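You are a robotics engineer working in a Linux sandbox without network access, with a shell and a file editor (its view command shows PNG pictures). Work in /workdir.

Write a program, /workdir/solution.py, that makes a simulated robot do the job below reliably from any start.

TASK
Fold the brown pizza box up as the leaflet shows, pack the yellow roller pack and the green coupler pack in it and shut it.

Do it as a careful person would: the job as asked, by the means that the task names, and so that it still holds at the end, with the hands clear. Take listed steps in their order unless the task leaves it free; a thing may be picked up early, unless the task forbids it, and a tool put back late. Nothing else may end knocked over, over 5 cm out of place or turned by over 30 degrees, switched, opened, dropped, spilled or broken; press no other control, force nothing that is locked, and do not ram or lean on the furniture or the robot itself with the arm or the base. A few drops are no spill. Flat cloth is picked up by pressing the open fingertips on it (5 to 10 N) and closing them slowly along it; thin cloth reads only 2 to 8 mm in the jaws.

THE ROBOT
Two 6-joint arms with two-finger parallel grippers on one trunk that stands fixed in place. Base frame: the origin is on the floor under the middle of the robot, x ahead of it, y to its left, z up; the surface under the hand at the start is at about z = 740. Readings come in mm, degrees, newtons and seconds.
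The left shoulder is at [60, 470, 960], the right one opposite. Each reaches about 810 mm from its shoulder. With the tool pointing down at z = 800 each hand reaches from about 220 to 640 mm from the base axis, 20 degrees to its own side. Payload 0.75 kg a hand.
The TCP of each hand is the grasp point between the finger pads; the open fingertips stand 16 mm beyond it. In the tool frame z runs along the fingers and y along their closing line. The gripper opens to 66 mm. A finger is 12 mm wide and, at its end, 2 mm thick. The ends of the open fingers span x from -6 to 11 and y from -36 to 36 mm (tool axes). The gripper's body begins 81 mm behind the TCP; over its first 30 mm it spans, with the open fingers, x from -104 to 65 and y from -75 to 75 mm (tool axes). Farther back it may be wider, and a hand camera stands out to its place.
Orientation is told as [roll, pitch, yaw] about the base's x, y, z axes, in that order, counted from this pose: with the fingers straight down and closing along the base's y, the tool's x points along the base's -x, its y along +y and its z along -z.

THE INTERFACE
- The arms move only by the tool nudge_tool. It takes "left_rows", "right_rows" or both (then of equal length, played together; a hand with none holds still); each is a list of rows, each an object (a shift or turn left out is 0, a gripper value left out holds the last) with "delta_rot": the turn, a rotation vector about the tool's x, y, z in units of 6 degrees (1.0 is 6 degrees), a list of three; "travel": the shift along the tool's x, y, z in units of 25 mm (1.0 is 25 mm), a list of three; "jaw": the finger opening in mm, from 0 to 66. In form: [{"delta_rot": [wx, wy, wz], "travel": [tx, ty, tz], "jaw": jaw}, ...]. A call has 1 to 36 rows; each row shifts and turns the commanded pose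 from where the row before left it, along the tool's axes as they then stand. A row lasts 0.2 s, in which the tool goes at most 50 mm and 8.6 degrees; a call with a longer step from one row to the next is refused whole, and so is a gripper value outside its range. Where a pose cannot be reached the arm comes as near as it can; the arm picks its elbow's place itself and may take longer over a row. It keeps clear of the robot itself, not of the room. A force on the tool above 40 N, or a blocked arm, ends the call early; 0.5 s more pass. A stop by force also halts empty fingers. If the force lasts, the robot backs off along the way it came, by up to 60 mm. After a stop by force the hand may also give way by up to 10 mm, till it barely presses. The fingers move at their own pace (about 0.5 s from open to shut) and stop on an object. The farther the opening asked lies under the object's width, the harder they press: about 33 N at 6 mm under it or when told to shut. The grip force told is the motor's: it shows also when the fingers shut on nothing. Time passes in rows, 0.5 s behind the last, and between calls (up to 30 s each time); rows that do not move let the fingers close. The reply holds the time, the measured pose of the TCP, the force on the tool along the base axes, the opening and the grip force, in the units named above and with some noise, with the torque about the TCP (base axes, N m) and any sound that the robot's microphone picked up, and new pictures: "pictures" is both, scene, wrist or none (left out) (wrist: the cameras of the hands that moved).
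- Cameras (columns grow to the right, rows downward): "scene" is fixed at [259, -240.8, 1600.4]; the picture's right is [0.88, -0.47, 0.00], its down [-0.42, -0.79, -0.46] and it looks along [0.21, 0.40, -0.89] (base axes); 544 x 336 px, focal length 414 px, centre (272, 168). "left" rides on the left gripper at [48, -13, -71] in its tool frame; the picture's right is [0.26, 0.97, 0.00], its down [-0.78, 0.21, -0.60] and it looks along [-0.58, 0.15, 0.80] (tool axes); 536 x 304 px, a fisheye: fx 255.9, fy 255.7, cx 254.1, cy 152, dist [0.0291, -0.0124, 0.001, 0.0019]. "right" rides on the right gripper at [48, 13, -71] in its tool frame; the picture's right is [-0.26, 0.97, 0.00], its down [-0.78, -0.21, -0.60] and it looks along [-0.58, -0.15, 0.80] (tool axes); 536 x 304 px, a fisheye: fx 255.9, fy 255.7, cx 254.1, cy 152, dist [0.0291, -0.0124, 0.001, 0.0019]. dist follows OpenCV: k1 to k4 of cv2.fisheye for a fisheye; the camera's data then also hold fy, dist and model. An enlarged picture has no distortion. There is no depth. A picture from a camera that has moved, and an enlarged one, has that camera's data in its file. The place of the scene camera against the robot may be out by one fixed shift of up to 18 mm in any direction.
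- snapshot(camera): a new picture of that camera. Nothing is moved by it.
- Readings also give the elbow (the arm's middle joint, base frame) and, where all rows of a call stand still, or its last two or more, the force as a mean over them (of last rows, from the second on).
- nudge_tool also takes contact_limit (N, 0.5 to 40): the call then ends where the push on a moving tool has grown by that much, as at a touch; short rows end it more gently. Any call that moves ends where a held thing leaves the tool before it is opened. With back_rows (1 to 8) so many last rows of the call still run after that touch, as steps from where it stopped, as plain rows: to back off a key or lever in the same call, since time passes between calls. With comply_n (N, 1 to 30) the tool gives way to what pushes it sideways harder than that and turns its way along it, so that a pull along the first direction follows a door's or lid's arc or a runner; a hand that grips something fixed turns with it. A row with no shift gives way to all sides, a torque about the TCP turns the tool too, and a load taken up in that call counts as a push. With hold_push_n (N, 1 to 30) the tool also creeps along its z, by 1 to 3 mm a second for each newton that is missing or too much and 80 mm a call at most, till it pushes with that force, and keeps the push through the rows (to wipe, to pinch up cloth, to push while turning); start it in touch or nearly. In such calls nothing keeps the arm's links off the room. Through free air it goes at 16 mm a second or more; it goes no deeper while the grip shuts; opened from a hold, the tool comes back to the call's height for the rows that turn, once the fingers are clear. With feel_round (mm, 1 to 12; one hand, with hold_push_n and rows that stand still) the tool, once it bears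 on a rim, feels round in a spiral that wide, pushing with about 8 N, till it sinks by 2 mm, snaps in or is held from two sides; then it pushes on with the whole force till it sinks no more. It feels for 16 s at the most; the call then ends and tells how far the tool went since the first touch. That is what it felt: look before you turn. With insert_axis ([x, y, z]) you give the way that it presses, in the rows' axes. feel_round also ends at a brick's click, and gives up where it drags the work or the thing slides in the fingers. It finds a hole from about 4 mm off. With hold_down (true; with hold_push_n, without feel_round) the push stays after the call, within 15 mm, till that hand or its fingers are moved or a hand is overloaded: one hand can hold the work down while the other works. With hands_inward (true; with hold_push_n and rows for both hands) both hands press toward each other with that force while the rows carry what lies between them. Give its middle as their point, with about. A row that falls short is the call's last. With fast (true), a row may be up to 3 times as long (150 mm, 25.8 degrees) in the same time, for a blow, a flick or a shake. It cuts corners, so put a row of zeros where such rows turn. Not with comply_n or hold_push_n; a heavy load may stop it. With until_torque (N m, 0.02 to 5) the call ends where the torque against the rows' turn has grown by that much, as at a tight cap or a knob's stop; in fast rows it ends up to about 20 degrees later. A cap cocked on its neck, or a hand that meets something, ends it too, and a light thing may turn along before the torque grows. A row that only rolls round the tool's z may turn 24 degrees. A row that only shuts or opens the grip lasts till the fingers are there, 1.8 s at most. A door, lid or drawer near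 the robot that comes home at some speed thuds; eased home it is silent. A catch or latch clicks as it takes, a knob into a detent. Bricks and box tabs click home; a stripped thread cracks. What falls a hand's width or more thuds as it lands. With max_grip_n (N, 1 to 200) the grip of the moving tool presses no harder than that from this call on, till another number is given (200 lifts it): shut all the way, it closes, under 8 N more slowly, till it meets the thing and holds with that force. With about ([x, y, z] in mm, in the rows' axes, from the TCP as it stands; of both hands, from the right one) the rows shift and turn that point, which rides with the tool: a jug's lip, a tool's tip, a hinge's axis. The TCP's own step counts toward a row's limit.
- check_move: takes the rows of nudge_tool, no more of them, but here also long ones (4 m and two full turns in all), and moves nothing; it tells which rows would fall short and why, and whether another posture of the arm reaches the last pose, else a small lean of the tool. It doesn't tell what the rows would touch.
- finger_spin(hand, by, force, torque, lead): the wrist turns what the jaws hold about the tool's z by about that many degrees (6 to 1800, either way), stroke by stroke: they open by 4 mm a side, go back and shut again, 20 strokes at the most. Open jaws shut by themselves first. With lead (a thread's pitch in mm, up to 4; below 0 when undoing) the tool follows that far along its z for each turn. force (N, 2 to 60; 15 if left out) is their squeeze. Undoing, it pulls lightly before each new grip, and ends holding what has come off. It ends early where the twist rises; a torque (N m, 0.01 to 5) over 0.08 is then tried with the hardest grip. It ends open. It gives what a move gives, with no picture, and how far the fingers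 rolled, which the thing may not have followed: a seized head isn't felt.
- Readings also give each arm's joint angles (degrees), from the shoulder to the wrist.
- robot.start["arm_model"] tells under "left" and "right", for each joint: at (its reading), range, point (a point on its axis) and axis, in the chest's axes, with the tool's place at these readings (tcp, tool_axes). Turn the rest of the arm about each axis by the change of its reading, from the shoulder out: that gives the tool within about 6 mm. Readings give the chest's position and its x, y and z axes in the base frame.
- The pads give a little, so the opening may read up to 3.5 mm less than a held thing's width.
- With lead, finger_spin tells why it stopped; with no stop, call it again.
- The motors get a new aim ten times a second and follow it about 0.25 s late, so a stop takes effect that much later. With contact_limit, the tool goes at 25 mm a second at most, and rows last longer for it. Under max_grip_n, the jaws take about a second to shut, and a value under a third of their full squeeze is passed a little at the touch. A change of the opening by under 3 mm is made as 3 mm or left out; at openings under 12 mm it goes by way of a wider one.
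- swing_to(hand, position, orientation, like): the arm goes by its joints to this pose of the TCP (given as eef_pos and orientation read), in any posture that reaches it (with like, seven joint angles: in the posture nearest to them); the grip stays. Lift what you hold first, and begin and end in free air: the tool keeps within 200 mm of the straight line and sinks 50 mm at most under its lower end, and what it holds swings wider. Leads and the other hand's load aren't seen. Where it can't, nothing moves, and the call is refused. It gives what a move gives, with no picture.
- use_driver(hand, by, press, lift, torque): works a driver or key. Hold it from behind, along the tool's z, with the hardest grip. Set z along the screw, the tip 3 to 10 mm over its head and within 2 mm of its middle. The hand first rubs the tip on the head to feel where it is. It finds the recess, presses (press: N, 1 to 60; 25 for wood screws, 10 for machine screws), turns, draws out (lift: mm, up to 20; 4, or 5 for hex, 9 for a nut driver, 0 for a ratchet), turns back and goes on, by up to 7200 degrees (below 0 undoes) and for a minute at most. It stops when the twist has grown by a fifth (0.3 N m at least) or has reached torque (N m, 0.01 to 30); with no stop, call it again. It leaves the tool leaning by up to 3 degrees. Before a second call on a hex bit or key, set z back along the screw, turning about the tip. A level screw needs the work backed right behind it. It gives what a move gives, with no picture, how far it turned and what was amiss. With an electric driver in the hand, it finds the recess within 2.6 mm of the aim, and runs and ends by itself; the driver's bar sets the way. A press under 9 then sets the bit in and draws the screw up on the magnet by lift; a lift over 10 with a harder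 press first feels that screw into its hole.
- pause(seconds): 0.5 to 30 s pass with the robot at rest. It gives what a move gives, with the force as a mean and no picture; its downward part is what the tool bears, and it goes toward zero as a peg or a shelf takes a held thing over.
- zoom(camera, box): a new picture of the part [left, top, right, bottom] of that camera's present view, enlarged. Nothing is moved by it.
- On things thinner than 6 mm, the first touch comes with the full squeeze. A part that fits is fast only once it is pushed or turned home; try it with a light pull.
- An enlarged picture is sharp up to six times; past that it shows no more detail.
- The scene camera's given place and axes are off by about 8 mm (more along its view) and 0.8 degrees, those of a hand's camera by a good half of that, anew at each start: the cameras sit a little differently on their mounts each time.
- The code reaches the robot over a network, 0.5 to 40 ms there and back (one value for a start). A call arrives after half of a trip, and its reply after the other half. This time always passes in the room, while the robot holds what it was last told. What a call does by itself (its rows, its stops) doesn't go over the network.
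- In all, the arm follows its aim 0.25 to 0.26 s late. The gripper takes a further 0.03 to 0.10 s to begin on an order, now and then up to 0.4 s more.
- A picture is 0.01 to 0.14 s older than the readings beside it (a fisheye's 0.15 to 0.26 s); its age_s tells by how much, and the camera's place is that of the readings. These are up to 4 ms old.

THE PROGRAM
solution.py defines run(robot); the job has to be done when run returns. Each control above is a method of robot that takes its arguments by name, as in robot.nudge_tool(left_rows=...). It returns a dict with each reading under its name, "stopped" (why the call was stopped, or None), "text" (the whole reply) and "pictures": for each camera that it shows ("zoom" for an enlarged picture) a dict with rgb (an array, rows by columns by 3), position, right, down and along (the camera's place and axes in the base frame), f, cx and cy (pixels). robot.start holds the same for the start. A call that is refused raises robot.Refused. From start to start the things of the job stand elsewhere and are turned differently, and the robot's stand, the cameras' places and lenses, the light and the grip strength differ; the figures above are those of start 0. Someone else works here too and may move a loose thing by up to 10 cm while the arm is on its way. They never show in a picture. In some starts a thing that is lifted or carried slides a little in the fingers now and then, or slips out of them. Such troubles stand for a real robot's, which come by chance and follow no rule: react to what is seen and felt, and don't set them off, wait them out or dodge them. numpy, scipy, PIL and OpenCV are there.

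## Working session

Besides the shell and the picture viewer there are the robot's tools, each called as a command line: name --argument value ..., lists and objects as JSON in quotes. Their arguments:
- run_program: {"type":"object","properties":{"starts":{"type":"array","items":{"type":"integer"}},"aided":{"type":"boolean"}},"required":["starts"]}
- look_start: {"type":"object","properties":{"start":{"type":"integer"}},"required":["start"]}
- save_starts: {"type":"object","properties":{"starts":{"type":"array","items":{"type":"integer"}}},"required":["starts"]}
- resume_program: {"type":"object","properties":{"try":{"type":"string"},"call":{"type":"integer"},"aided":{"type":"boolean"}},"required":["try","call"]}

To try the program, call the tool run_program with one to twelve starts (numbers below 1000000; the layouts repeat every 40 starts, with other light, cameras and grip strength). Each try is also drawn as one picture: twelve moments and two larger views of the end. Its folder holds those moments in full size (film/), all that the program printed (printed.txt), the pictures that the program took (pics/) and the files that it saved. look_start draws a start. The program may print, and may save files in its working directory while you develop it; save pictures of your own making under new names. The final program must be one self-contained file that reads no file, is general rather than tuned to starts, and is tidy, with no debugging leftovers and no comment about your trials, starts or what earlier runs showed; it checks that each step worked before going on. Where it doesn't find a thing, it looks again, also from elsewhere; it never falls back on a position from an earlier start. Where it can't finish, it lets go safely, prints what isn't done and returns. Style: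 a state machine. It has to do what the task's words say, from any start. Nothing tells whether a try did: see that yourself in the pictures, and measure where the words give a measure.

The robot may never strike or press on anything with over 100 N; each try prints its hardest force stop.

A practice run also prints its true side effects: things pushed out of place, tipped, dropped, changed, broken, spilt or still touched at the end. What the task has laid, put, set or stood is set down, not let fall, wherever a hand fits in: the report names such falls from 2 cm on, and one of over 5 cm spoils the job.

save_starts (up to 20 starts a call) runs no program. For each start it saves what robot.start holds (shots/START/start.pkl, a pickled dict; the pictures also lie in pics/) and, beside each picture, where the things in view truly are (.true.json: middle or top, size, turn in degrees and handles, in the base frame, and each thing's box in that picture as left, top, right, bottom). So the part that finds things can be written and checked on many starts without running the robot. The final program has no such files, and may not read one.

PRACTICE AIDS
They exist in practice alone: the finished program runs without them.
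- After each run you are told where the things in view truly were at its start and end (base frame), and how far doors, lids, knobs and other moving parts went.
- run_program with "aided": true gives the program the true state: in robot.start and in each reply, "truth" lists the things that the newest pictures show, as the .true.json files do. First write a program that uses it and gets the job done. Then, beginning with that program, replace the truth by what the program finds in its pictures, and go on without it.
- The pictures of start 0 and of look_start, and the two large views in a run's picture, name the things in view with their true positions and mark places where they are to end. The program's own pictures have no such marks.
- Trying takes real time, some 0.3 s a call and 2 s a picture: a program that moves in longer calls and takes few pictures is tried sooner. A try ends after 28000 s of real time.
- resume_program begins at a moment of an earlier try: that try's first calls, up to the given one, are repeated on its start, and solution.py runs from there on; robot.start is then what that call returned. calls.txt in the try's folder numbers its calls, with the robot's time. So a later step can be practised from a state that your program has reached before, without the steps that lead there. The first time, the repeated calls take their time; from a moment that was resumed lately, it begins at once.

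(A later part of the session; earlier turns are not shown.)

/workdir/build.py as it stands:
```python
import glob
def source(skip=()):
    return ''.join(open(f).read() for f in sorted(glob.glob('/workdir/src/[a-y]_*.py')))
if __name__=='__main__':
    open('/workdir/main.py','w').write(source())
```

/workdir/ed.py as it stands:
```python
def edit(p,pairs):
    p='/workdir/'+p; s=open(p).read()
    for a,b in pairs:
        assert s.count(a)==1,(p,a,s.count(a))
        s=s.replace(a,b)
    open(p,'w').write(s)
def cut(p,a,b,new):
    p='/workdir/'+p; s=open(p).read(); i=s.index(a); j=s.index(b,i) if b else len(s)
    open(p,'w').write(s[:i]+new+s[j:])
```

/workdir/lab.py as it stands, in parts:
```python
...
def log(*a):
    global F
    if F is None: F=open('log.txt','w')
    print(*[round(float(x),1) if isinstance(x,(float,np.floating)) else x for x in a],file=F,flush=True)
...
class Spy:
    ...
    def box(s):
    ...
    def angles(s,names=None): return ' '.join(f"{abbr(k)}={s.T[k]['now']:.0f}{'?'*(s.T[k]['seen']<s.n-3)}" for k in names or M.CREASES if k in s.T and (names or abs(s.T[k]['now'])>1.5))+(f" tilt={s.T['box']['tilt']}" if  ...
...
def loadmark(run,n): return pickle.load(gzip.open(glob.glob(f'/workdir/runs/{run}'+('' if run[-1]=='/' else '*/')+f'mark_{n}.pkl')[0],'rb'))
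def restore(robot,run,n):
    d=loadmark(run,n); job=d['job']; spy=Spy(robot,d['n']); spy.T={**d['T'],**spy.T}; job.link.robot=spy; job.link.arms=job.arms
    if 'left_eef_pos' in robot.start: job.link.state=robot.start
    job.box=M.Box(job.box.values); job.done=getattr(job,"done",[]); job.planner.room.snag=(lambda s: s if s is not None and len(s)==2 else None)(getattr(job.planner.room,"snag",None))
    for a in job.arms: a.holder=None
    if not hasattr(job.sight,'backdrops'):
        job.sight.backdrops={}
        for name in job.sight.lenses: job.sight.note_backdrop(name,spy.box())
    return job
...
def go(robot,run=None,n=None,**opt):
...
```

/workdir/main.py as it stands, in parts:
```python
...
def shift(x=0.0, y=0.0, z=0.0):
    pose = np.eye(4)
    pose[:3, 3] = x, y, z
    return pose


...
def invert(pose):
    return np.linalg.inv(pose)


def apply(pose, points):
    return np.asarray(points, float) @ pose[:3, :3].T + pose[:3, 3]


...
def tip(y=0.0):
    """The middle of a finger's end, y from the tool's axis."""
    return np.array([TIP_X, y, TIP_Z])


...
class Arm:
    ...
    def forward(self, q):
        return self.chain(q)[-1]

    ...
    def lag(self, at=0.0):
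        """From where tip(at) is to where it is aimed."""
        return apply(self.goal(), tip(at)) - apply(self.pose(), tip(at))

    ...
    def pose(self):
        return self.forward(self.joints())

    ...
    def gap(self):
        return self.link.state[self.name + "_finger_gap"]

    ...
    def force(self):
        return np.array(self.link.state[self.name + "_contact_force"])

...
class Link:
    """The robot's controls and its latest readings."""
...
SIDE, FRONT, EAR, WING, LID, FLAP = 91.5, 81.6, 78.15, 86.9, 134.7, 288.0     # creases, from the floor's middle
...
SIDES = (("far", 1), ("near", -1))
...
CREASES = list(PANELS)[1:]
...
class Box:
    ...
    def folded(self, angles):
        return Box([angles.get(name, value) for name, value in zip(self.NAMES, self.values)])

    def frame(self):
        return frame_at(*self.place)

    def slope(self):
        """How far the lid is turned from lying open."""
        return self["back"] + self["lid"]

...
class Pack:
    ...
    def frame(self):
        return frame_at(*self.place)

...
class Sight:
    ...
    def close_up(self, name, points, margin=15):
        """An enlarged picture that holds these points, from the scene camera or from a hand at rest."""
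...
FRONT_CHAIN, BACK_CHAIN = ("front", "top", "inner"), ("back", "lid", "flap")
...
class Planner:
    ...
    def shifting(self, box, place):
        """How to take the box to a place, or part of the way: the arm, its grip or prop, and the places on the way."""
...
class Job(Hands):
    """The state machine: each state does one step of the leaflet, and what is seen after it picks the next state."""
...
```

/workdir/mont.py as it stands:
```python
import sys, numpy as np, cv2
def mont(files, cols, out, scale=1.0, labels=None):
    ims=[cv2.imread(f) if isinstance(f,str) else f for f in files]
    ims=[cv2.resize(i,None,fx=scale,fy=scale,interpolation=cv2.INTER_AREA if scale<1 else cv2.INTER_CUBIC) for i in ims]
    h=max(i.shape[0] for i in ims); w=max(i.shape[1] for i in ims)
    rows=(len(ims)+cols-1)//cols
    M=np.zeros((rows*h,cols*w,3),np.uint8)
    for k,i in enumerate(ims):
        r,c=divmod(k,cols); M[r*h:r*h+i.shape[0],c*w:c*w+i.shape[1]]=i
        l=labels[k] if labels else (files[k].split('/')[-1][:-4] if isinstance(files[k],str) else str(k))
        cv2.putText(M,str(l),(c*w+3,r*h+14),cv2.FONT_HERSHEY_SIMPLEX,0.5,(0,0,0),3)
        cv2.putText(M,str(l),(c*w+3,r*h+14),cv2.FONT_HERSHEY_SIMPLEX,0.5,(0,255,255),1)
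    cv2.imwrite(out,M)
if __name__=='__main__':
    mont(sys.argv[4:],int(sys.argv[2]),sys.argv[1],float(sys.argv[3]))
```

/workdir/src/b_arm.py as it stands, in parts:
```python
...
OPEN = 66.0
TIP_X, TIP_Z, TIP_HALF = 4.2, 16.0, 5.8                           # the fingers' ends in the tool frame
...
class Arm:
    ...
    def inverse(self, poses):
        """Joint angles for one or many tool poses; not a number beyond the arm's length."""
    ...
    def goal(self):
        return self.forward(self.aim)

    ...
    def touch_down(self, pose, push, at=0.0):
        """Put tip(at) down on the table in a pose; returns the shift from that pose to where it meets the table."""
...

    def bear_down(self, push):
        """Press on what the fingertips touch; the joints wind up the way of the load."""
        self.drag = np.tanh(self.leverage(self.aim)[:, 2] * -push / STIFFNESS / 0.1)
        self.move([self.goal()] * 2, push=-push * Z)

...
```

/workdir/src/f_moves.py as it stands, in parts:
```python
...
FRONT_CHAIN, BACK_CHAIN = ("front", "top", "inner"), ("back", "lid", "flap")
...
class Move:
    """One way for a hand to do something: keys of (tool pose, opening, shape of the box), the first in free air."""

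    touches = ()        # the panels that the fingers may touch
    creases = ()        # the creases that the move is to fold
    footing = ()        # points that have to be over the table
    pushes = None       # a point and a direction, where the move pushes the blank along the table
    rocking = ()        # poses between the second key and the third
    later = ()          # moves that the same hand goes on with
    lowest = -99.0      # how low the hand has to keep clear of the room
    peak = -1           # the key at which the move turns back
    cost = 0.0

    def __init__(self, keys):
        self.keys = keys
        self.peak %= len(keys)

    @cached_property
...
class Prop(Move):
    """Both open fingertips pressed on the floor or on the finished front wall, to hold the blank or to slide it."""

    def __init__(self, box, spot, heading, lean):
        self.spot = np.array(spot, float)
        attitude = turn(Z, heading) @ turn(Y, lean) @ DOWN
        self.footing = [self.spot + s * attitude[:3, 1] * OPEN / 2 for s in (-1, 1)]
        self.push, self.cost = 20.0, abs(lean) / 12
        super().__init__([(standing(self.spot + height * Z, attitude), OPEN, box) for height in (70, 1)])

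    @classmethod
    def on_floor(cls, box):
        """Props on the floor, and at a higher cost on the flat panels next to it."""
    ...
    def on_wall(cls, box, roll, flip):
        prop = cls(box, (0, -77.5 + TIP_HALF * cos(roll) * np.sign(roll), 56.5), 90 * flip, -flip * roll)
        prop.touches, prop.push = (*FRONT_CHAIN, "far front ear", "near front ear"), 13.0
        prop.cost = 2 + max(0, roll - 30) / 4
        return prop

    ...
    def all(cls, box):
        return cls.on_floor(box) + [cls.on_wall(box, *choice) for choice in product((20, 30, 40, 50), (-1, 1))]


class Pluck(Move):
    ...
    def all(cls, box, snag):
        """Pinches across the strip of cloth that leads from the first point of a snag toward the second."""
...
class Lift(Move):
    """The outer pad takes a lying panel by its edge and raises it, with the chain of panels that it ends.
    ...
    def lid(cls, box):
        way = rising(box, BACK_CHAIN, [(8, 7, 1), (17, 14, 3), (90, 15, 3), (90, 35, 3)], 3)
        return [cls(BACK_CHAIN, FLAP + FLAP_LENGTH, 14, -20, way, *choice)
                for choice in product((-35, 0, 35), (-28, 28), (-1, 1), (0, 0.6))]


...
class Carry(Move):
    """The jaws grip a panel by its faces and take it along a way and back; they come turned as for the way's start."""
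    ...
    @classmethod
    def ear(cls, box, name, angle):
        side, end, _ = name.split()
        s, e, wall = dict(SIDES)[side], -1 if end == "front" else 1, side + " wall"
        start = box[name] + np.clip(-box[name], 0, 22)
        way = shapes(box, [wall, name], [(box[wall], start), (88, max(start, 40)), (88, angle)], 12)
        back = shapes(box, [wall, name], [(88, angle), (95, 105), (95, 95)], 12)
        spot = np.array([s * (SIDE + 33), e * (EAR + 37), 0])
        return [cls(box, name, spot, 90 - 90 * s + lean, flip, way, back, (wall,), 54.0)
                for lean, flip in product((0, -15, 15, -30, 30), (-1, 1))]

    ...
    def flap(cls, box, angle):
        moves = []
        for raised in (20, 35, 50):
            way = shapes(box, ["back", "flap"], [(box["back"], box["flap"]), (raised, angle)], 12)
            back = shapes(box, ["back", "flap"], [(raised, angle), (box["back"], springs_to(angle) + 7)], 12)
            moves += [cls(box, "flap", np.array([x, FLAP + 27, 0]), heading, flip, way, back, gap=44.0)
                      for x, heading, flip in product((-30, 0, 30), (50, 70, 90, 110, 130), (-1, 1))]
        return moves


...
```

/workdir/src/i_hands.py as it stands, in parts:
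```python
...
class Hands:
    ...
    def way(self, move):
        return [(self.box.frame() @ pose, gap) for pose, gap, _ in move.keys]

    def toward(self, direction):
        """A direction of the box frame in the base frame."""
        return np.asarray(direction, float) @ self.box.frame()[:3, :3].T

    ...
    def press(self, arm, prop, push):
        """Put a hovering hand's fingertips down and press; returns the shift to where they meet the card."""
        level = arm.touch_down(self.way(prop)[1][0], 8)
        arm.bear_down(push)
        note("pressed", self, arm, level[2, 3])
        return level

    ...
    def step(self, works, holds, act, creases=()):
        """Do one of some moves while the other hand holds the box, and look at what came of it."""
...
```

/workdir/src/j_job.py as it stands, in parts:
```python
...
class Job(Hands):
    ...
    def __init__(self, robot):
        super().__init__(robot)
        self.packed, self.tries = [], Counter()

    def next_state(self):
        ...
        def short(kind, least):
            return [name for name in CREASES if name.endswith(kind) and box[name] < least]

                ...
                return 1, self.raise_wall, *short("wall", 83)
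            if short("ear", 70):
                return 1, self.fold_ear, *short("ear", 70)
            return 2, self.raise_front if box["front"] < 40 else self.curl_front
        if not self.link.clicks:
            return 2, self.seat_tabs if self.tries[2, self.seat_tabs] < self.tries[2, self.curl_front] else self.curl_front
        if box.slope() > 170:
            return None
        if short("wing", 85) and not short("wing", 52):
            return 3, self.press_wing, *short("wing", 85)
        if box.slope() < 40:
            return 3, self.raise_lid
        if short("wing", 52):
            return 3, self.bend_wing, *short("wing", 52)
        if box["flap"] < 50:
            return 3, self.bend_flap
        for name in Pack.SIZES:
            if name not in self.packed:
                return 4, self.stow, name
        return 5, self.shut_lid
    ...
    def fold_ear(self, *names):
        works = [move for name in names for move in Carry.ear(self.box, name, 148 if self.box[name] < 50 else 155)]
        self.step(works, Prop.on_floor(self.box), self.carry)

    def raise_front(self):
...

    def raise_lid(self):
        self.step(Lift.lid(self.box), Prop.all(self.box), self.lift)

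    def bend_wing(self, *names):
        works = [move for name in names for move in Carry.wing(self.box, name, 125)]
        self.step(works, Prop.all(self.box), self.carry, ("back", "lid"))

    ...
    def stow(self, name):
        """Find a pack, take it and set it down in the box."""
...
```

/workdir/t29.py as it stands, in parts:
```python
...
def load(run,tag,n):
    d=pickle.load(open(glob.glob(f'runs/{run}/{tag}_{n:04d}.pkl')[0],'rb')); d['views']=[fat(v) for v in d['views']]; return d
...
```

```bash
cd /workdir && cat src/h_plan.py; sed -n '700,724p' runs/091_start9/calls.txt | cut -c1-150
```

```text
# ---------------------------------------------------------------- planning

def frames_of(places):
    x, y, yaw = np.reshape(places, (-1, 3)).T
    frames = np.tile(shift(z=TABLE), (len(x), 1, 1))
    frames[:, :2] = np.moveaxis([[cos(yaw), -sin(yaw), 0 * x, x], [sin(yaw), cos(yaw), 0 * x, y]], -1, 0)
    return frames


class Planner:
    """Chooses where the box is to lie for a step, which hand works and how, and how the other hand holds the box."""

    COARSE = block(np.arange(270, 501, 12), np.arange(0, 271, 18), np.arange(-36, 37, 9))
    FINE = block(np.arange(270, 501, 6), np.arange(-27, 271, 9), np.arange(-45, 46, 4.5))

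    def __init__(self, arms, room):
        self.arms, self.room = arms, room

    def other(self, arm):
        return self.arms[arm is self.arms[0]]

    def rate_move(self, arm, move, frames):
        """The cost of a move for an arm, with the box in each of some frames."""
        costs = arm.strain(frames[:, None] @ move.poses) + move.cost
        able = np.flatnonzero(np.isfinite(costs))
        if len(able):
            costs += move.crowding
        if len(able) and np.isfinite(move.crowding):
            costs[able] += self.room.crowding(carried(frames[able], move.points[move.points[:, 2] < 280]))
            if len(move.footing):
                costs[~self.room.at(self.room.table, carried(frames, move.footing)).all(axis=1)] = np.inf
        return np.max([costs] + [self.rate_move(arm, later, frames) for later in move.later], axis=0)

    def rate(self, arm, moves, frames):
        return np.array([self.rate_move(arm, move, frames) for move in moves]).reshape(len(moves), len(frames)).T

    @staticmethod
    def pairing(work, hold, side):
        """The cost of a move and a hold together; side is 1 if the left hand works."""
        pose, gap, _ = hold.keys[-1]
        wrists = work.poses[:, :3, 3] - HAND * work.poses[:, :3, 2]
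        crossing = (side * (wrists - apply(pose, -HAND * Z))[:, 1]).min()
        if crossing < 20:
            return np.inf
        points = apply(invert(pose), np.vstack([work.points] + [
            shape.cloud[np.isin(FACE_OWNER, work.touches)][::3] for _, _, shape in work.checks[2:]]))
        apart = min(from_body(points).min(), from_fingers(points, gap).min())
        lever = abs(np.cross(work.pushes[0] - hold.spot, work.pushes[1])[2]) if work.pushes else 0.0
        return max(0, 35 - apart) + max(0, 120 - crossing) / 8 + lever / 8 if apart > 12 and lever < 125 else np.inf

    def places(self, box, grid):
        """Where the box may be taken in a straight line, cheapest first, and the cost of taking it there."""
        def hits(places):
            return self.room.hits(carried(frames_of(places), outline), 0)

        outline = box.folded({name: max(0, box[name]) for name in CREASES}).skeleton[::2]
        places = grid[self.room.at(self.room.table, carried(frames_of(grid), FINE_OUTLINES[0][::3])).all(axis=1)]
        places = np.vstack([part[hits(part) == 0] for part in np.array_split(places, 20)])
        for share in (0.25, 0.5, 0.75):
            places = places[hits(box.place + share * (places - box.place)) <= hits([box.place]) + 1]
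        costs = (10 + np.linalg.norm((places - box.place) * (1, 1, 3), axis=1) / 20 + abs(places[:, 2]) / 12
                 + np.minimum(self.room.crowding(carried(frames_of(places), box.skeleton[::2])), 50) / 2)
        order = np.argsort(costs)
        return np.vstack([box.place, places[order]]), np.r_[abs(box["yaw"]) / 12, costs[order]]

    def plan(self, box, works, holds, patience=0.0, arms=None):
        """The best place (None for the present one), arm, move and hold; patience favours the present place."""
        best, pairs = (np.inf,), {}
        for grid in (self.COARSE, self.FINE):
            places, detours = self.places(box, grid)
            detours[1:] += patience + 200 * (self.room.snag is not None)
            for chunk, arm in product(np.split(np.arange(len(places)), range(1, len(places), 200)), arms or self.arms):
                if len(chunk) and detours[chunk[0]] < best[0]:
                    best = self.improve(best, arm, works, holds, places[chunk], detours[chunk], pairs)
            if best[0] < 65:
                break
        note("plan", box, best)
        if not np.isfinite(best[0]):
            raise Failure("the hands cannot reach it")
        return (None if np.allclose(best[1], box.place) else best[1], *best[2:])

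    def improve(self, best, arm, works, holds, places, detours, pairs):
        """The better of a plan and the best one for an arm at some places."""
        frames = frames_of(places)
        work_costs = self.rate(arm, works, frames) + detours[:, None]
        hopeful = work_costs.min(axis=1) < best[0]
        if not hopeful.any():
            return best
        hold_costs = self.rate(self.other(arm), holds, frames[hopeful]) if holds else np.zeros((hopeful.sum(), 1))
        totals = work_costs[hopeful, :, None] + hold_costs[:, None, :]
        bounds = totals.min(axis=0)
        for w, h in zip(*np.unravel_index(np.argsort(bounds, axis=None), bounds.shape)):
            if bounds[w, h] >= best[0]:
                break
            if (arm, w, h) not in pairs:
                pairs[arm, w, h] = self.pairing(works[w], holds[h], -arm.side) if holds else 0.0
            if bounds[w, h] + pairs[arm, w, h] < best[0]:
                place = places[hopeful][totals[:, w, h].argmin()]
                best = (bounds[w, h] + pairs[arm, w, h], place, arm, works[w], holds[h] if holds else None)
        return best

    def shifting(self, box, place):
        """How to take the box to a place, or part of the way: the arm, its grip or prop, and the places on the way."""
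        moves = [move for side, _ in SIDES if box[side + " wall"] > 65 for move in Carry.wall(box, side)]
        for candidates, share in product((moves, Prop.on_floor(box)), (1, 0.7, 0.45)):
            places = box.place + np.outer(np.linspace(0, share, 4), place - box.place)
            frames = frames_of(places)
            costs = np.array([self.rate(arm, candidates, frames).max(axis=0) for arm in self.arms])
            if candidates is not moves:
                heading = frames[0, :3, :3].T @ unit((frames[-1] - frames[0])[:3, 3])
                costs += [np.linalg.norm(prop.spot) / 30 + 6 * abs(heading @ prop.poses[1, :3, 1]) for prop in candidates]
            if np.isfinite(costs).any():
                a, k = np.unravel_index(costs.argmin(), costs.shape)
                return self.arms[a], candidates[k], places
        raise Failure("the box cannot be taken to where the hands reach it")

    def fetching(self, box, pack):
        """The arm that takes a pack best, and the ways to set it down that go with its possible grips."""
        picks = [Fetch.pick(box, pack, *choice) for choice in product((0, -12, 12, -24, 24, -34, 34), (-1, 1))]
        costs, arm = min(((self.rate(arm, picks, frames_of([box.place]))[0], arm) for arm in self.arms),
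                         key=lambda item: item[0].min())
        puts = []
        for pick, cost in zip(picks, costs):
            for put in Fetch.puts(box, pack, *pick.choice):
                put.cost += cost
                puts.append(put)
        return arm, puts

    def clearance(self, arm, box, path, gap):
        """How near a hand comes to the box, the other arm and the room along a path of joint angles."""
        other, limbs = self.other(arm), self.other(arm).limbs()[:30]
        things = np.vstack([apply(box.frame(), box.cloud[box.cloud[:, 2] > 6]), apply(other.goal(), hand_points(other.jaw))])
        least = np.inf
        for pose in map(arm.forward, path):
            points, hand = apply(invert(pose), things), apply(pose, hand_points(gap))
            least = min(least, from_body(points).min(), from_fingers(points, gap).min(),
                        from_body(apply(invert(pose), limbs[:, :3])).min() - 35)
            if self.room.hits(hand[hand[:, 2] > TABLE + 32], 5) or hand[:, 2].min() < TABLE + 5:
                least = min(least, 0.0)
        return least

    def route(self, arm, box, pose, gap):
        """The lowest way for a hand to a pose that keeps clear of everything."""
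        end, rest = arm.inverse(pose), arm.inverse(arm.rest)
        if not np.isfinite(end).all():
            raise Failure(f"the {arm.name} hand cannot reach far enough")
        widest, tried = max(gap, arm.jaw), []
        wanted = min(25.0, self.clearance(arm, box, [arm.aim, end], widest) - 2)
        for stops, height in product(([end], [rest, end]), (100, 160, 230, 300)):
            path = [q for a, b in zip([arm.aim, *stops], stops) for q in arm.route(a, b, height)]
            if np.isfinite(path).all():
                tried.append((self.clearance(arm, box, path, widest), path))
                if tried[-1][0] >= wanted:
                    break
        if not tried:
            raise Failure(f"the {arm.name} hand finds no way")
        note("route", arm, wanted, tried)
        return max(tried, key=lambda item: item[0])[1]
700 1176.1 s nudge_tool
701 1177.0 s nudge_tool
702 1177.0 s zoom
703 1177.0 s zoom
704 1182.8 s nudge_tool
705 1184.0 s nudge_tool
706 1184.8 s nudge_tool
707 1185.5 s nudge_tool
708 1186.6 s nudge_tool
709 1188.5 s nudge_tool
710 1189.2 s nudge_tool
711 1190.5 s nudge_tool
712 1192.5 s nudge_tool
713 1197.0 s nudge_tool
714 1197.7 s swing_to
715 1198.4 s nudge_tool
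716 1200.4 s nudge_tool
717 1207.4 s nudge_tool
718 1208.1 s swing_to
719 1208.1 s zoom
720 1208.2 s zoom
721 1208.2 s zoom
722 1209.1 s zoom
723 1209.1 s zoom
724 1209.2 s zoom
```

```bash
cd /workdir && cat >> lab.py <<'E'
JOB=[None]; _init=M.Job.run
def _run(s): JOB[0]=s; _init(s)
M.Job.run=_run
def trace(side,names,pics=True,when=lambda arm: True):
    """log after each call of one arm"""
    inner=M.Link.send
    def send(s,targets,**o):
        inner(s,targets,**o); job=JOB[0]
        for a in targets[0]:
            if a.name==side and when(a):
                spy=s.robot; P=M.invert(job.box.frame())@a.pose()
                if pics:
                    v=job.sight.close_up('scene',np.vstack([M.apply(a.pose(),[[0,0,0]]),M.apply(job.box.frame(),[[0,100,0]])]),60); cv2.imwrite(f'pk{spy.n:04d}.png',v.rgb[...,::-1].astype(np.uint8))
                log('   T',spy.n,len(targets),'tip',apply(P,tip()),'z',P[:3,2]*10,'lag',a.lag()@job.box.frame()[:3,:3],'g',a.gap(),'F',a.force()@job.box.frame()[:3,:3],spy.angles(names))
    M.Link.send=send
E
cat > solution.py <<'E'
import sys; sys.path.insert(0,'/workdir')
from lab import *
N=[0]
def stop(job,name):
    N[0]+=1
    return N[0]>1
def run(robot):
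    trace('left',['back','lid','flap']); go(robot,'091_start9/',693,verbose=True,override=False,stop=stop)
E
```

```text
(no output)
```

resume_program --try "091_start9" --call 693 --aided true

```text
start 9: the program ran to its end; ended at 1225 s after 45 calls; force stops 0; side effects: none; picture: runs/092_start9/film.png
truly, at the start (base frame, mm): brown pizza box middle [339.0, 105.0, 741.0], turned 18.0 degrees; yellow roller pack middle [308.0, -193.0, 757.0], turned -106.0 degrees; brown pizza box inside top [338.0, 106.0, 743.0], turned 18.0 degrees; green coupler pack middle [413.0, -224.0, 757.0], turned -106.0 degrees; small plywood board middle [360.0, -208.0, 744.0], turned -106.0 degrees; brown pizza box inner wall middle [390.0, -55.0, 741.0], turned to -0.0 degrees (shut 90.0, open 0.0); brown pizza box back wall middle [306.0, 208.0, 741.0], turned to -0.0 degrees (shut 90.0, open 0.0); brown pizza box left side middle [226.0, 69.0, 741.0], turned to 0.0 degrees (shut 90.0, open 0.0); brown pizza box front wall middle [372.0, 2.0, 741.0], turned to -0.0 degrees (shut 90.0, open 0.0); brown pizza box right side middle [451.0, 141.0, 741.0], turned to 0.0 degrees (shut 90.0, open 0.0); brown pizza box wall top middle [381.0, -27.0, 741.0], turned to -0.0 degrees (shut 90.0, open 0.0); brown pizza box left back ear middle [193.0, 171.0, 741.0], turned to 0.0 degrees (shut 90.0, open 0.0); brown pizza box left front ear middle [259.0, -34.0, 741.0], turned to -0.0 degrees (shut 90.0, open 0.0); brown pizza box right back ear middle [418.0, 243.0, 741.0], turned to 0.0 degrees (shut 90.0, open 0.0); brown pizza box right front ear middle [484.0, 38.0, 741.0], turned to -0.0 degrees (shut 90.0, open 0.0); box leaflet middle [623.0,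 -41.0, 873.0], turned -86.0 degrees
truly, at the end (base frame, mm): brown pizza box middle [342.0, 46.0, 741.0], turned 2.0 degrees; yellow roller pack middle [307.0, -193.0, 757.0], turned -106.0 degrees; brown pizza box inside top [342.0, 48.0, 743.0], turned 2.0 degrees; green coupler pack middle [413.0, -224.0, 757.0], turned -106.0 degrees; small plywood board middle [360.0, -209.0, 744.0], turned -106.0 degrees; cross coupler middle [495.0, -385.0, 753.0], turned -45.0 degrees; teal gear motor middle [495.0, -486.0, 758.0], turned -90.0 degrees; nylon spacer middle [590.0, -380.0, 758.0], turned -90.0 degrees; nylon spacer middle [590.0, -410.0, 758.0], turned -90.0 degrees; brown pizza box lid flap middle [336.0, 259.0, 910.0], turned to 65.8 degrees (shut 90.0, open 0.0); brown pizza box wall top middle [345.0, -33.0, 795.0], turned to 83.1 degrees (shut 90.0, open 0.0); brass thumb nut middle [590.0, -440.0, 754.0], turned -90.0 degrees; pin rack middle [590.0, -425.0, 747.0], turned -90.0 degrees; brown pizza box front wall middle [345.0, -36.0, 768.0], turned to 89.5 degrees (shut 90.0, open 0.0); brass thumb nut middle [590.0, -470.0, 754.0], turned -90.0 degrees; brown pizza box inner wall middle [344.0, -29.0, 769.0], turned to 96.1 degrees (shut 90.0, open 0.0)
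truly, parts that move: brown pizza box inner wall turns from 90 (shut) to 0 (open) degrees: -0 at the start, -0 to 109.9 on the way, 96.1 at the end; brown pizza box back wall turns from 90 (shut) to 0 (open) degrees: -0 at the start, -7.5 to 90.5 on the way, 36.7 at the end; brown pizza box left side turns from 90 (shut) to 0 (open) degrees: 0 at the start, 0 to 155.7 on the way, 89.6 at the end; brown pizza box front wall turns from 90 (shut) to 0 (open) degrees: -0 at the start, -0 to 90.5 on the way, 89.5 at the end; brown pizza box right side turns from 90 (shut) to 0 (open) degrees: 0 at the start, 0 to 159.3 on the way, 90.1 at the end; brown pizza box wall top turns from 90 (shut) to 0 (open) degrees: -0 at the start, -0 to 97.3 on the way, 83.1 at the end; brown pizza box left back ear turns from 90 (shut) to 0 (open) degrees: 0 at the start, -61 to 146.8 on the way, 85.5 at the end; brown pizza box left front ear turns from 90 (shut) to 0 (open) degrees: -0 at the start, -61 to 147.2 on the way, 89.6 at the end
```

```bash
cd /workdir; cut -c1-220 runs/092_start9/log.txt; ls runs/092_start9 | head -40
```

```text
== 693 bend_flap t 1163 0
plan 2.7 [348.3  43.3   1.3] left Carry flap tip[ 30 220 187] z[ 3 -5 -8] y[ 0  8 -6] crowd 0.0 hold  tip[  0 -72  59] z[ 0  3 -9] y[10  0  0]
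  696 look [348.4  43.9   1.3] err [ 5.  -4.1 -0.6] fit 172 back=40±0.5 lid=17±0.6
     701 pressed r e [1 0 0] g 65.9 F 17 1.9 F [ 3.   3.8 16.6] K [6.3 6.2 8.6] sag [-3.8 -4.6 10.9]
  703 look [348.6  46.8   1. ] err [ 5.2 -1.  -0.8] fit 144 back=40±0.7 lid=17±0.8
   T 705 25 tip [ 15.9 247.4 219.8] z [ 3.5 -5.3 -7.7] lag [-0.3 -4.7 -0.3] g 44.1 F [ 1.  -0.2  4.3] back=42 lid=14 flap=1 tilt=2
   T 707 3 tip [ 29.7 222.2 188.1] z [ 3.4 -5.3 -7.8] lag [ 0.3 -2.  -1. ] g 44.1 F [-5.6  3.5  1.4] back=42? lid=14 flap=1 tilt=2
     707 play l e [0 2 1] g 44.1 F 7 [-2, 40, 17] held [-0.3 -0.4 -0.1] 0.1
   T 709 1 tip [ 31.7 219.9 188.4] z [ 3.5 -5.4 -7.7] lag [-1.7  0.3 -1.3] g 44.1 F [-0.1  0.1  4.2] back=42? lid=14 flap=1 tilt=2
   T 711 1 tip [ 29.8 220.7 186.5] z [ 3.4 -5.3 -7.7] lag [ 0.2 -0.5  0.5] g 44.1 F [-1.4  0.5  0.9] back=42? lid=14 flap=1 tilt=2
   T 713 2 tip [ 28.4 220.  184.9] z [ 3.4 -5.3 -7.8] lag [1.6 0.2 2.2] g 34.0 F [3.  0.3 2.9] back=42? lid=14 flap=1 tilt=2
   T 715 6 tip [ 28.2 220.  184.7] z [ 3.3 -5.3 -7.8] lag [1.8 0.2 2.4] g 2.1 F [-1.   1.5  2. ] back=42? lid=12 flap=1 tilt=2
     715 gripped l e [-2  0 -2] g 2.1 F 3 held [-0.7 -0.6 -0.1] 0.2
   T 717 25 tip [ 29.  231.1 122.9] z [ 3.3  8.3 -4.5] lag [ 1.  -1.2  1.9] g 2.1 F [-4.9  9.4  4.5] back=22 lid=15 flap=115
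     717 play l e [-1  1 -2] g 2.1 F 12 [115, 20, 17] held [-1.2 -0.4 -0.2] 0.4
     718 dwelt l e [-1  0 -1] g 2.1 F 10 held [-1.2 -0.5 -0.2] 0.4
   T 720 11 tip [ 28.5 184.3 182.4] z [ 3.4  6.1 -7.1] lag [1.5 2.7 2.8] g 2.1 F [ 2.8 -2.2 -5.2] back=22 lid=16 flap=72
     720 play l e [-1 -3 -3] g 2.1 F 6 [74, 40, 17] held [-1.3 -0.7 -0.4] 0.5
   T 722 1 tip [ 28.2 183.8 182.9] z [ 3.4  6.1 -7.2] lag [1.8 3.2 2.3] g 2.1 F [ 2.5 -3.3 -4.8] back=22? lid=16 flap=72
   T 724 3 tip [ 27.1 183.4 184.2] z [ 3.3  6.1 -7.2] lag [2.9 3.6 1. ] g 34.0 F [ 2.6 -4.3 -3.7] back=22? lid=13 flap=66
   T 726 7 tip [  7.3 146.2 231.6] z [ 3.4  6.1 -7.2] lag [2.2 3.6 5.9] g 34.0 F [-4.2  8.5 -0.8] back=22? lid=13 flap=66
   T 728 30 tip [-84.2 539.5 254.5] z [ 1.1 -4.1 -9. ] lag [-0.8 -1.1 -0.7] g 65.9 F [-0.1  1.2  4.4] back=37 lid=13 flap=66
  738 look [347.1  41.3   1.1] err [ 5.  -4.5 -0.9] fit 328 back=35±0.7 lid=14±0.9 flap=64±0.5 | flap=66 back=37? lid=13?
== 738 stow YRP t 1224 61
stopped
END 738 front=90 top=83 inner=96 back=37? lid=13? flap=66 FW=90? FWg=88? FFE=90? FBE=86? NW=90? NWg=95? NFE=90? NBE=86? t 1224 61
calls.txt
film
film.png
log.txt
look_0696.pkl
look_0703.pkl
look_0738.pkl
mark_693.pkl
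mark_738.pkl
pics
pk0705.png
pk0707.png
pk0709.png
pk0711.png
pk0713.png
pk0715.png
pk0717.png
pk0720.png
pk0722.png
pk0724.png
pk0726.png
pk0728.png
printed.txt
rec.pkl
solution.py
```

```bash
cd /workdir && python3 mont.py view/m.png 2 1.0 runs/092_start9/pk0705.png runs/092_start9/pk0707.png runs/092_start9/pk0713.png runs/092_start9/pk0715.png; python3 - <<'E'
from lab import *
for run in ('091_start9','092_start9'):
    R=pickle.load(open(f'runs/{run}/rec.pkl','rb')); job=loadmark('091_start9/',693)['job']
    for r in R:
        if 703<r[0]<716 and r[1]==-1:
            a=job.arms[0]; P=invert(job.box.frame())@a.forward(r[3]+a.offset); print(run,r[0],r[10],r[11],apply(P,tip()),r[9][:3],r[3])
E
```

```text
091_start9 704 25 44.0 [ 16.7 249.8 219.1] [ 1.2 -1.   4.4] [ 15.3 -16.4 133.7  39.3  41.8  -2.7]
091_start9 705 3 44.0 [ 35.3 227.  190.9] [-6.   4.7  5.8] [ 19.1  -8.8 132.9  45.3  34.1  -7.4]
091_start9 706 1 44.0 [ 35.6 226.5 187.7] [0.8 3.3 7.9] [ 19.5  -8.6 133.4  45.6  32.8  -7.1]
091_start9 707 1 44.0 [ 34.7 225.9 186. ] [1.7 3.6 5.8] [ 19.6  -8.3 133.3  45.6  33.1  -6.7]
091_start9 708 2 34.0 [ 33.9 226.1 184.5] [2.2 3.6 5.4] [ 19.5  -8.1 133.4  45.6  33.3  -6.9]
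091_start9 709 6 0.0 [ 33.1 225.5 183.9] [4.1 2.9 5.3] [ 19.6  -8.1 133.5  45.7  33.2  -7.6]
091_start9 710 1 0.0 [ 33.  225.5 183.8] [4.1 2.4 4.6] [ 19.6  -8.1 133.5  45.7  33.2  -7.6]
091_start9 711 3 34.0 [ 31.9 225.4 182.6] [-0.6  3.2  3.2] [ 19.7  -7.9 133.5  45.6  33.5  -7.6]
091_start9 712 7 34.0 [  7.9 252.8 241.9] [ 1.5 -0.7 -5.3] [ 14.9 -20.3 132.3  36.   46.3   0.9]
091_start9 713 20 66.0 [-82.5 541.5 253. ] [-3.1 -5.1 -3.5] [ -49.4  -16.8  121.3   18.6   92.5 -138. ]
092_start9 704 25 44.0 [ 17.3 250.5 218.5] [ 1.  -0.2  4.3] [ 15.6 -16.6 134.   38.7  41.   -1.6]
092_start9 706 3 44.0 [ 31.4 225.2 187.3] [-5.7  3.4  1.4] [ 19.8  -8.7 133.3  44.6  33.9  -6.2]
092_start9 708 1 44.0 [ 32.6 223.1 186.7] [-0.1  0.1  4.2] [ 20.2  -8.6 133.6  45.7  32.7  -7.3]
092_start9 710 1 44.0 [ 30.5 224.  184.9] [-1.4  0.5  0.9] [ 20.2  -8.5 133.7  45.   33.1  -6.7]
092_start9 712 2 34.0 [ 29.4 223.3 183.3] [3.  0.4 2.9] [ 20.3  -8.3 133.7  45.   33.2  -6.7]
092_start9 714 6 0.0 [ 29.1 223.3 183.1] [-1.   1.5  2. ] [ 20.3  -8.3 133.7  45.1  33.2  -6.7]
```

View /workdir/view/m.png

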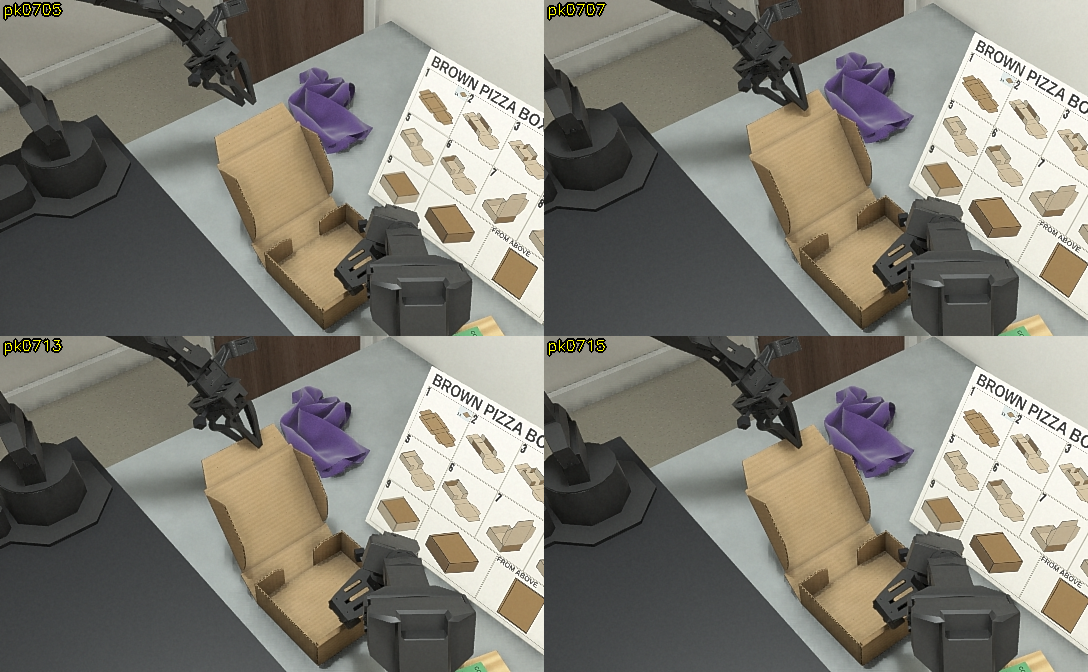

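```bash
cd /workdir && cp -r src src_ctx13 && python3 - <<'E'
from ed import *
edit('src/f_moves.py',[
('''    """Both open fingertips pressed on the floor or on the finished front wall, to hold the blank or to slide it."""
''','''    """Both open fingertips pressed on the floor or on the finished front wall, to hold the blank or to slide it."""

    bias = (0, 0, 0)    # how far the hand aims aside once it touches; on the wall, this keeps the box from tipping
'''),
("prop = cls(box, (0, -77.5 + TIP_HALF","prop = cls(box, (0, -79 + TIP_HALF"),
('''        prop.touches, prop.push = (*FRONT_CHAIN, "far front ear", "near front ear"), 13.0
        prop.cost = 2 + max(0, roll - 30) / 4
''','''        prop.touches, prop.push = (*FRONT_CHAIN, "far front ear", "near front ear"), 13.0
        prop.cost, prop.bias = 2 + max(0, roll - 30) / 4, (0, 4, 0)
'''),
('''    def ear(cls, box, name, angle):
        side, end, _ = name.split()
        s, e, wall = dict(SIDES)[side], -1 if end == "front" else 1, side + " wall"
''','''    def ear(cls, box, name, more):
        """A back ear is bent farther, by its end: short of square, it stands on the back wall and jams it."""
        side, end, _ = name.split()
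        s, wall = dict(SIDES)[side], side + " wall"
        e, along, angle = (-1, 37, 148 + more) if end == "front" else (1, 44, 160 + more)
'''),
("spot = np.array([s * (SIDE + 33), e * (EAR + 37), 0])","spot = np.array([s * (SIDE + 33), e * (EAR + along), 0])"),
("heading, flip, way, back, gap=44.0)","heading, flip, way, back, gap=OPEN)"),
])
edit('src/i_hands.py',[
('''        level = arm.touch_down(self.way(prop)[1][0], 8)
        arm.bear_down(push)
''','''        level = arm.touch_down(self.way(prop)[1][0], 8)
        arm.bear_down(push, self.toward(prop.bias))
''')])
edit('src/f_moves.py',[
('''
    bias = (0, 0, 0)    # how far the hand aims aside once it touches; on the wall, this keeps the box from tipping
''',''),
('''    lowest = -99.0  ''','''    bias = (0, 0, 0)    # how far a pressing hand aims aside; on the front wall, this keeps the box from tipping
    lowest = -99.0  ''')])
edit('src/b_arm.py',[
('''    def bear_down(self, push):
        """Press on what the fingertips touch; the joints wind up the way of the load."""
''','''    def bear_down(self, push, aside):
        """Press on what the fingertips touch, aiming a little aside; the joints wind up the way of the load."""
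        self.aim = self.inverse(shift(*aside) @ self.goal())
''')])
edit('src/j_job.py',[
("self.packed, self.tries = [], Counter()","self.packed, self.jamming, self.tries = [], [], Counter()"),
('''        if short("wing", 85) and not short("wing", 52):
            return 3, self.press_wing, *short("wing", 85)
        if box.slope() < 40:
''','''        if self.jamming:
            return 3, self.fold_ear, *self.jamming
        if short("wing", 85) and not short("wing", 52):
            return 3, self.press_wing, *short("wing", 85)
        if box.slope() < 36 or box["back"] < 22 and box["flap"] < 50:
'''),
('''        works = [move for name in names for move in Carry.ear(self.box, name, 148 if self.box[name] < 50 else 155)]
        self.step(works, Prop.on_floor(self.box), self.carry)
''','''        works = [move for name in names for move in Carry.ear(self.box, name, 0 if self.box[name] < 50 else 6)]
        try:
            self.step(works, (Prop.all if self.link.clicks else Prop.on_floor)(self.box), self.carry)
        finally:
            self.jamming = [name for name in self.jamming if name not in self.done[-1].creases]
'''),
('''    def raise_lid(self):
        self.step(Lift.lid(self.box), Prop.all(self.box), self.lift)
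''','''    def raise_lid(self):
        """Raise the back wall by the lid. Where only the lid bends, the back ears are in the way."""
        self.step(Lift.lid(self.box), Prop.all(self.box), self.lift)
        if self.box["back"] < 22 and self.box["lid"] > 14:
            self.jamming = [name for name in CREASES if name.endswith("back ear")]
'''),
])
E
grep -n "bear_down" src/*.py; sed -i 's/job.done=getattr(job,"done",\[\]);/job.done=getattr(job,"done",[]); job.jamming=getattr(job,"jamming",[]);/' lab.py; python3 build.py; cat t18.py
```

```text
src/b_arm.py:241:    def bear_down(self, push, aside):
src/i_hands.py:127:        arm.bear_down(push, self.toward(prop.bias))
"""the whole plan, offline"""
from lab import *
import lab, util
rooms=pickle.load(open('rooms.pkl','rb')); OUT=[]
def nt(tag,job,*a):
    if tag=='plan': nt.cost=a[0][0]
M.note=nt
class R:
    Refused=KeyError
    def __init__(s,i): s.start=util.start(i)
class Sim(Job):
    def relocate(s,place):
        arm,move,places=s.planner.shifting(s.box,place,s.arms); s.box=s.box.placed(*places[-1]+np.random.randn(3)*((4,4,2.5) if isinstance(move,Prop) else (2,2,1)))
        OUT.append(('slide' if isinstance(move,Prop) else '')+str(tuple(places[-1].round().astype(int).tolist())).replace(' ',''))
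    def hover(s,arm,move): return True
    def step(s,works,holds,act,creases=()):
        arm,work,hold=s.arrange(works,holds); s.box=work.outcome(s.box) if not isinstance(work,Curl) else Curl.locked(s.box); s.link.clicks+=isinstance(work,Curl); OUT.append(f"{abbr(work.creases[0])}:{arm.name[0]}{nt.cost:.0f}")
        if isinstance(work,Carry) and 'ear' in work.creases[0]: s.box=s.box.folded({work.creases[0]:83})
    def stow(s,name):
        t=s.T[name]; pack=Pack(name,(*t['centre'][:2],(t['yaw']+90)%180-90,749)); arm,puts=s.planner.fetching(s.box,pack); s.arrange(puts,[],[arm]); s.packed.append(name); OUT.append(f"{name[0]}:{arm.name[0]}{nt.cost:.0f}")
    def recover(s): raise Stop
def sim(i):
    job=Sim(R(i)); job.T=util.truth(i); room=Room.__new__(Room); place,room.table,h=rooms[i]; room.heights=dict(h); room.snag=[]; cloth=np.float32(h[0]==60)*60; room.heights[0]=np.maximum(h[0]-cloth,-room.grown(-room.grown(cloth,10),25)); job.box=Box().placed(*place); job.planner=Planner(job.arms,room); OUT.clear(); t=time.time(); np.random.seed(i)
    import io,contextlib
    with contextlib.redirect_stdout(io.StringIO()) as f:
        try: job.run()
        except Stop: pass
    print(i,place.astype(int),' '.join(OUT),'' if 'packed and shut' in f.getvalue() else 'XXX '+f.getvalue().strip(),round(time.time()-t),flush=True); return job
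if __name__=='__main__':
    for i in map(int,sys.argv[1:]): sim(i)
```

```bash
cd /workdir && python3 - <<'E'
from ed import *
edit('src/j_job.py',[
('''        try:
            self.step(works, (Prop.all if self.link.clicks else Prop.on_floor)(self.box), self.carry)
        finally:
            self.jamming = [name for name in self.jamming if name not in self.done[-1].creases]
''','''        self.step(works, Prop.on_floor(self.box), self.carry)
'''),
("return 3, self.fold_ear, *self.jamming","return 3, self.refold_ear"),
('''    def bend_wing(self''','''    def refold_ear(self):
        self.step(Carry.ear(self.box, self.jamming.pop(), 6), Prop.all(self.box), self.carry)

    def bend_wing(self'''),
])
edit('t18.py',[("shifting(s.box,place,s.arms)","shifting(s.box,place)"),("room.snag=[]","room.snag=None"),
("    def stow(s,name):","        if JAM and work.creases==BACK_CHAIN and not hasattr(s,'jam'): s.jam=1; s.box=s.box.folded({'back':5,'lid':20})\n    def stow(s,name):"),
("OUT=[]\n","OUT=[]; JAM=int(os.environ.get('JAM',0))\n")])
E
python3 build.py; (JAM=1 timeout 560 python3 t18.py 0 5 29 33 > o1.txt 2>&1 &  JAM=1 timeout 560 python3 t18.py 7 15 39 2 18 > o2.txt 2>&1; wait); cat o1.txt o2.txt
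```

```text
0 [465 232  10] slide(390,234,9) FW:l18 (432,198,-22) NW:l45 FBE:l15 NBE:l16 NFE:l36 (402,234,-9) FFE:l25 (378,162,-36) (378,162,-36) front:r53 (354,108,0) front:r40 back:l8 NBE:l10 FBE:l2 back:l3 NWg:l2 (366,108,27) FWg:l10 (366,108,0) NWg:l2 FWg:l3 back:l3 flap:l2 (354,90,0) y:r32 (354,81,0) g:r59 (390,108,0) back:l23  36
5 [459 211  -2] slide(390,180,9) FW:l13 (390,162,27) NW:r39 FBE:l16 (378,162,0) NBE:l13 NFE:l28 (378,216,0) FFE:l24 (354,180,0) front:r12 (354,54,0) front:r10 back:l11 NBE:l7 FBE:l2 back:l3 NWg:l2 (366,90,27) FWg:l10 (366,90,0) NWg:l2 FWg:l2 back:l3 flap:l2 (366,54,0) y:r16 g:r36 (390,72,0) back:l22  32
29 [358 205 -13] FW:l16 (378,126,36) NW:r33 FBE:l8 NFE:r12 (366,162,0) NBE:l25 (366,216,0) FFE:l24 (330,144,0) front:r2 (330,72,0) front:r10 (354,54,0) back:l10 NBE:l7 FBE:l2 back:l3 NWg:l2 (354,54,36) FWg:l6 (378,36,0) NWg:l2 FWg:l2 back:l4 flap:l3 y:r26 (342,36,0) g:r20 (390,36,0) back:l22  36
33 [460 126   3] slide(390,144,9) FW:l13 (390,108,36) NW:r17 NFE:r5 (390,108,0) FBE:l2 NBE:l14 (390,216,0) FFE:l24 (390,126,-9) front:r3 (354,54,0) front:r10 back:l10 NBE:l7 FBE:l2 back:l3 NWg:l2 (366,54,27) FWg:l10 (378,18,0) NWg:l1 FWg:l0 back:l4 flap:l5 y:r26 g:r34 back:l23  41
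7 [351  43   4] slide(318,72,0) FW:l13 (402,144,9) NW:r38 (354,126,0) FBE:l2 (330,18,0) FFE:r2 (354,0,18) NFE:r5 (378,144,0) NBE:l13 front:r8 (330,72,0) front:r10 (354,72,0) back:l11 NBE:l7 FBE:l2 back:l3 NWg:l2 (354,54,36) FWg:l6 (378,18,0) NWg:l1 FWg:l2 back:l4 flap:l3 y:r19 g:r24 back:l23  49
15 [318  13  17] FW:l18 (396,99,4) NW:r41 (354,108,0) FBE:l5 (330,18,0) FFE:r2 (390,18,18) NFE:r2 (378,144,0) NBE:l13 front:r8 (330,72,0) front:r10 (366,90,0) back:l7 NBE:l8 FBE:l2 (354,90,0) back:l3 NWg:l2 (354,54,36) FWg:l6 (378,18,0) NWg:l2 FWg:l0 back:l4 flap:l5 y:r22 (318,0,0) g:r10 back:l32  57
39 [287  74  24] slide(330,72,9) FW:l24 (408,90,14) NW:r28 NFE:r5 FBE:l15 (306,54,-9) FFE:r3 (366,144,0) NBE:l16 front:r7 (330,72,0) front:r10 (354,90,0) back:l10 NBE:l8 FBE:l2 back:l3 NWg:l2 (354,54,36) FWg:l6 (378,18,0) NWg:l1 FWg:l0 back:l3 flap:l4 y:r15 g:r20 back:l23  49
2 [352  41  34] slide(342,72,9) FW:l15 (390,108,9) NW:r41 FBE:l5 (330,18,0) FFE:r2 (378,18,18) NFE:r2 NBE:l26 (366,18,9) front:r3 front:r11 (354,90,0) back:l10 NBE:l8 FBE:l2 back:l3 NWg:l2 (354,54,36) FWg:l5 (378,18,0) NWg:l1 FWg:l1 back:l3 flap:l3 y:r15 g:r20 back:l22  41
18 [297  87  -2] slide(318,72,0) FW:l19 (408,108,14) NW:r27 FBE:l6 NFE:r18 (330,36,-9) FFE:r3 (342,54,-9) NBE:l28 front:r3 front:r15 (366,126,0) back:l18 NBE:l11 FBE:l2 (366,126,0) back:l3 NWg:l2 (354,54,36) FWg:l6 (378,18,0) NWg:l1 FWg:l1 back:l3 flap:l3 y:r13 g:r18 back:l22  54
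```

```bash
cd /workdir && cat > solution.py <<'E'
import sys; sys.path.insert(0,'/workdir')
from lab import *
def run(robot): go(robot,verbose=False,override=False)
E
cat > sm.sh <<'E'
#!/bin/sh
# summary of a batch
for d in runs/$1_start*/; do echo "${d#runs/} $(grep -E '^(==|TROUBLE|END)' $d/log.txt | awk '/^==/{printf "%s:%s ", $2, $3} /^TROUBLE/{$1=""; printf "[%s] ", substr($0,2,60)} /^END/{printf "END %s t=%s", $2, $(NF-1)}' | sed 's/raise_/r_/g; s/:fold_ear/:ear/g; s/_wing/W/g; s/curl_front/curl/g; s/prepare/prep/g')"; done
E
python3 build.py
```

```text
(no output)
```

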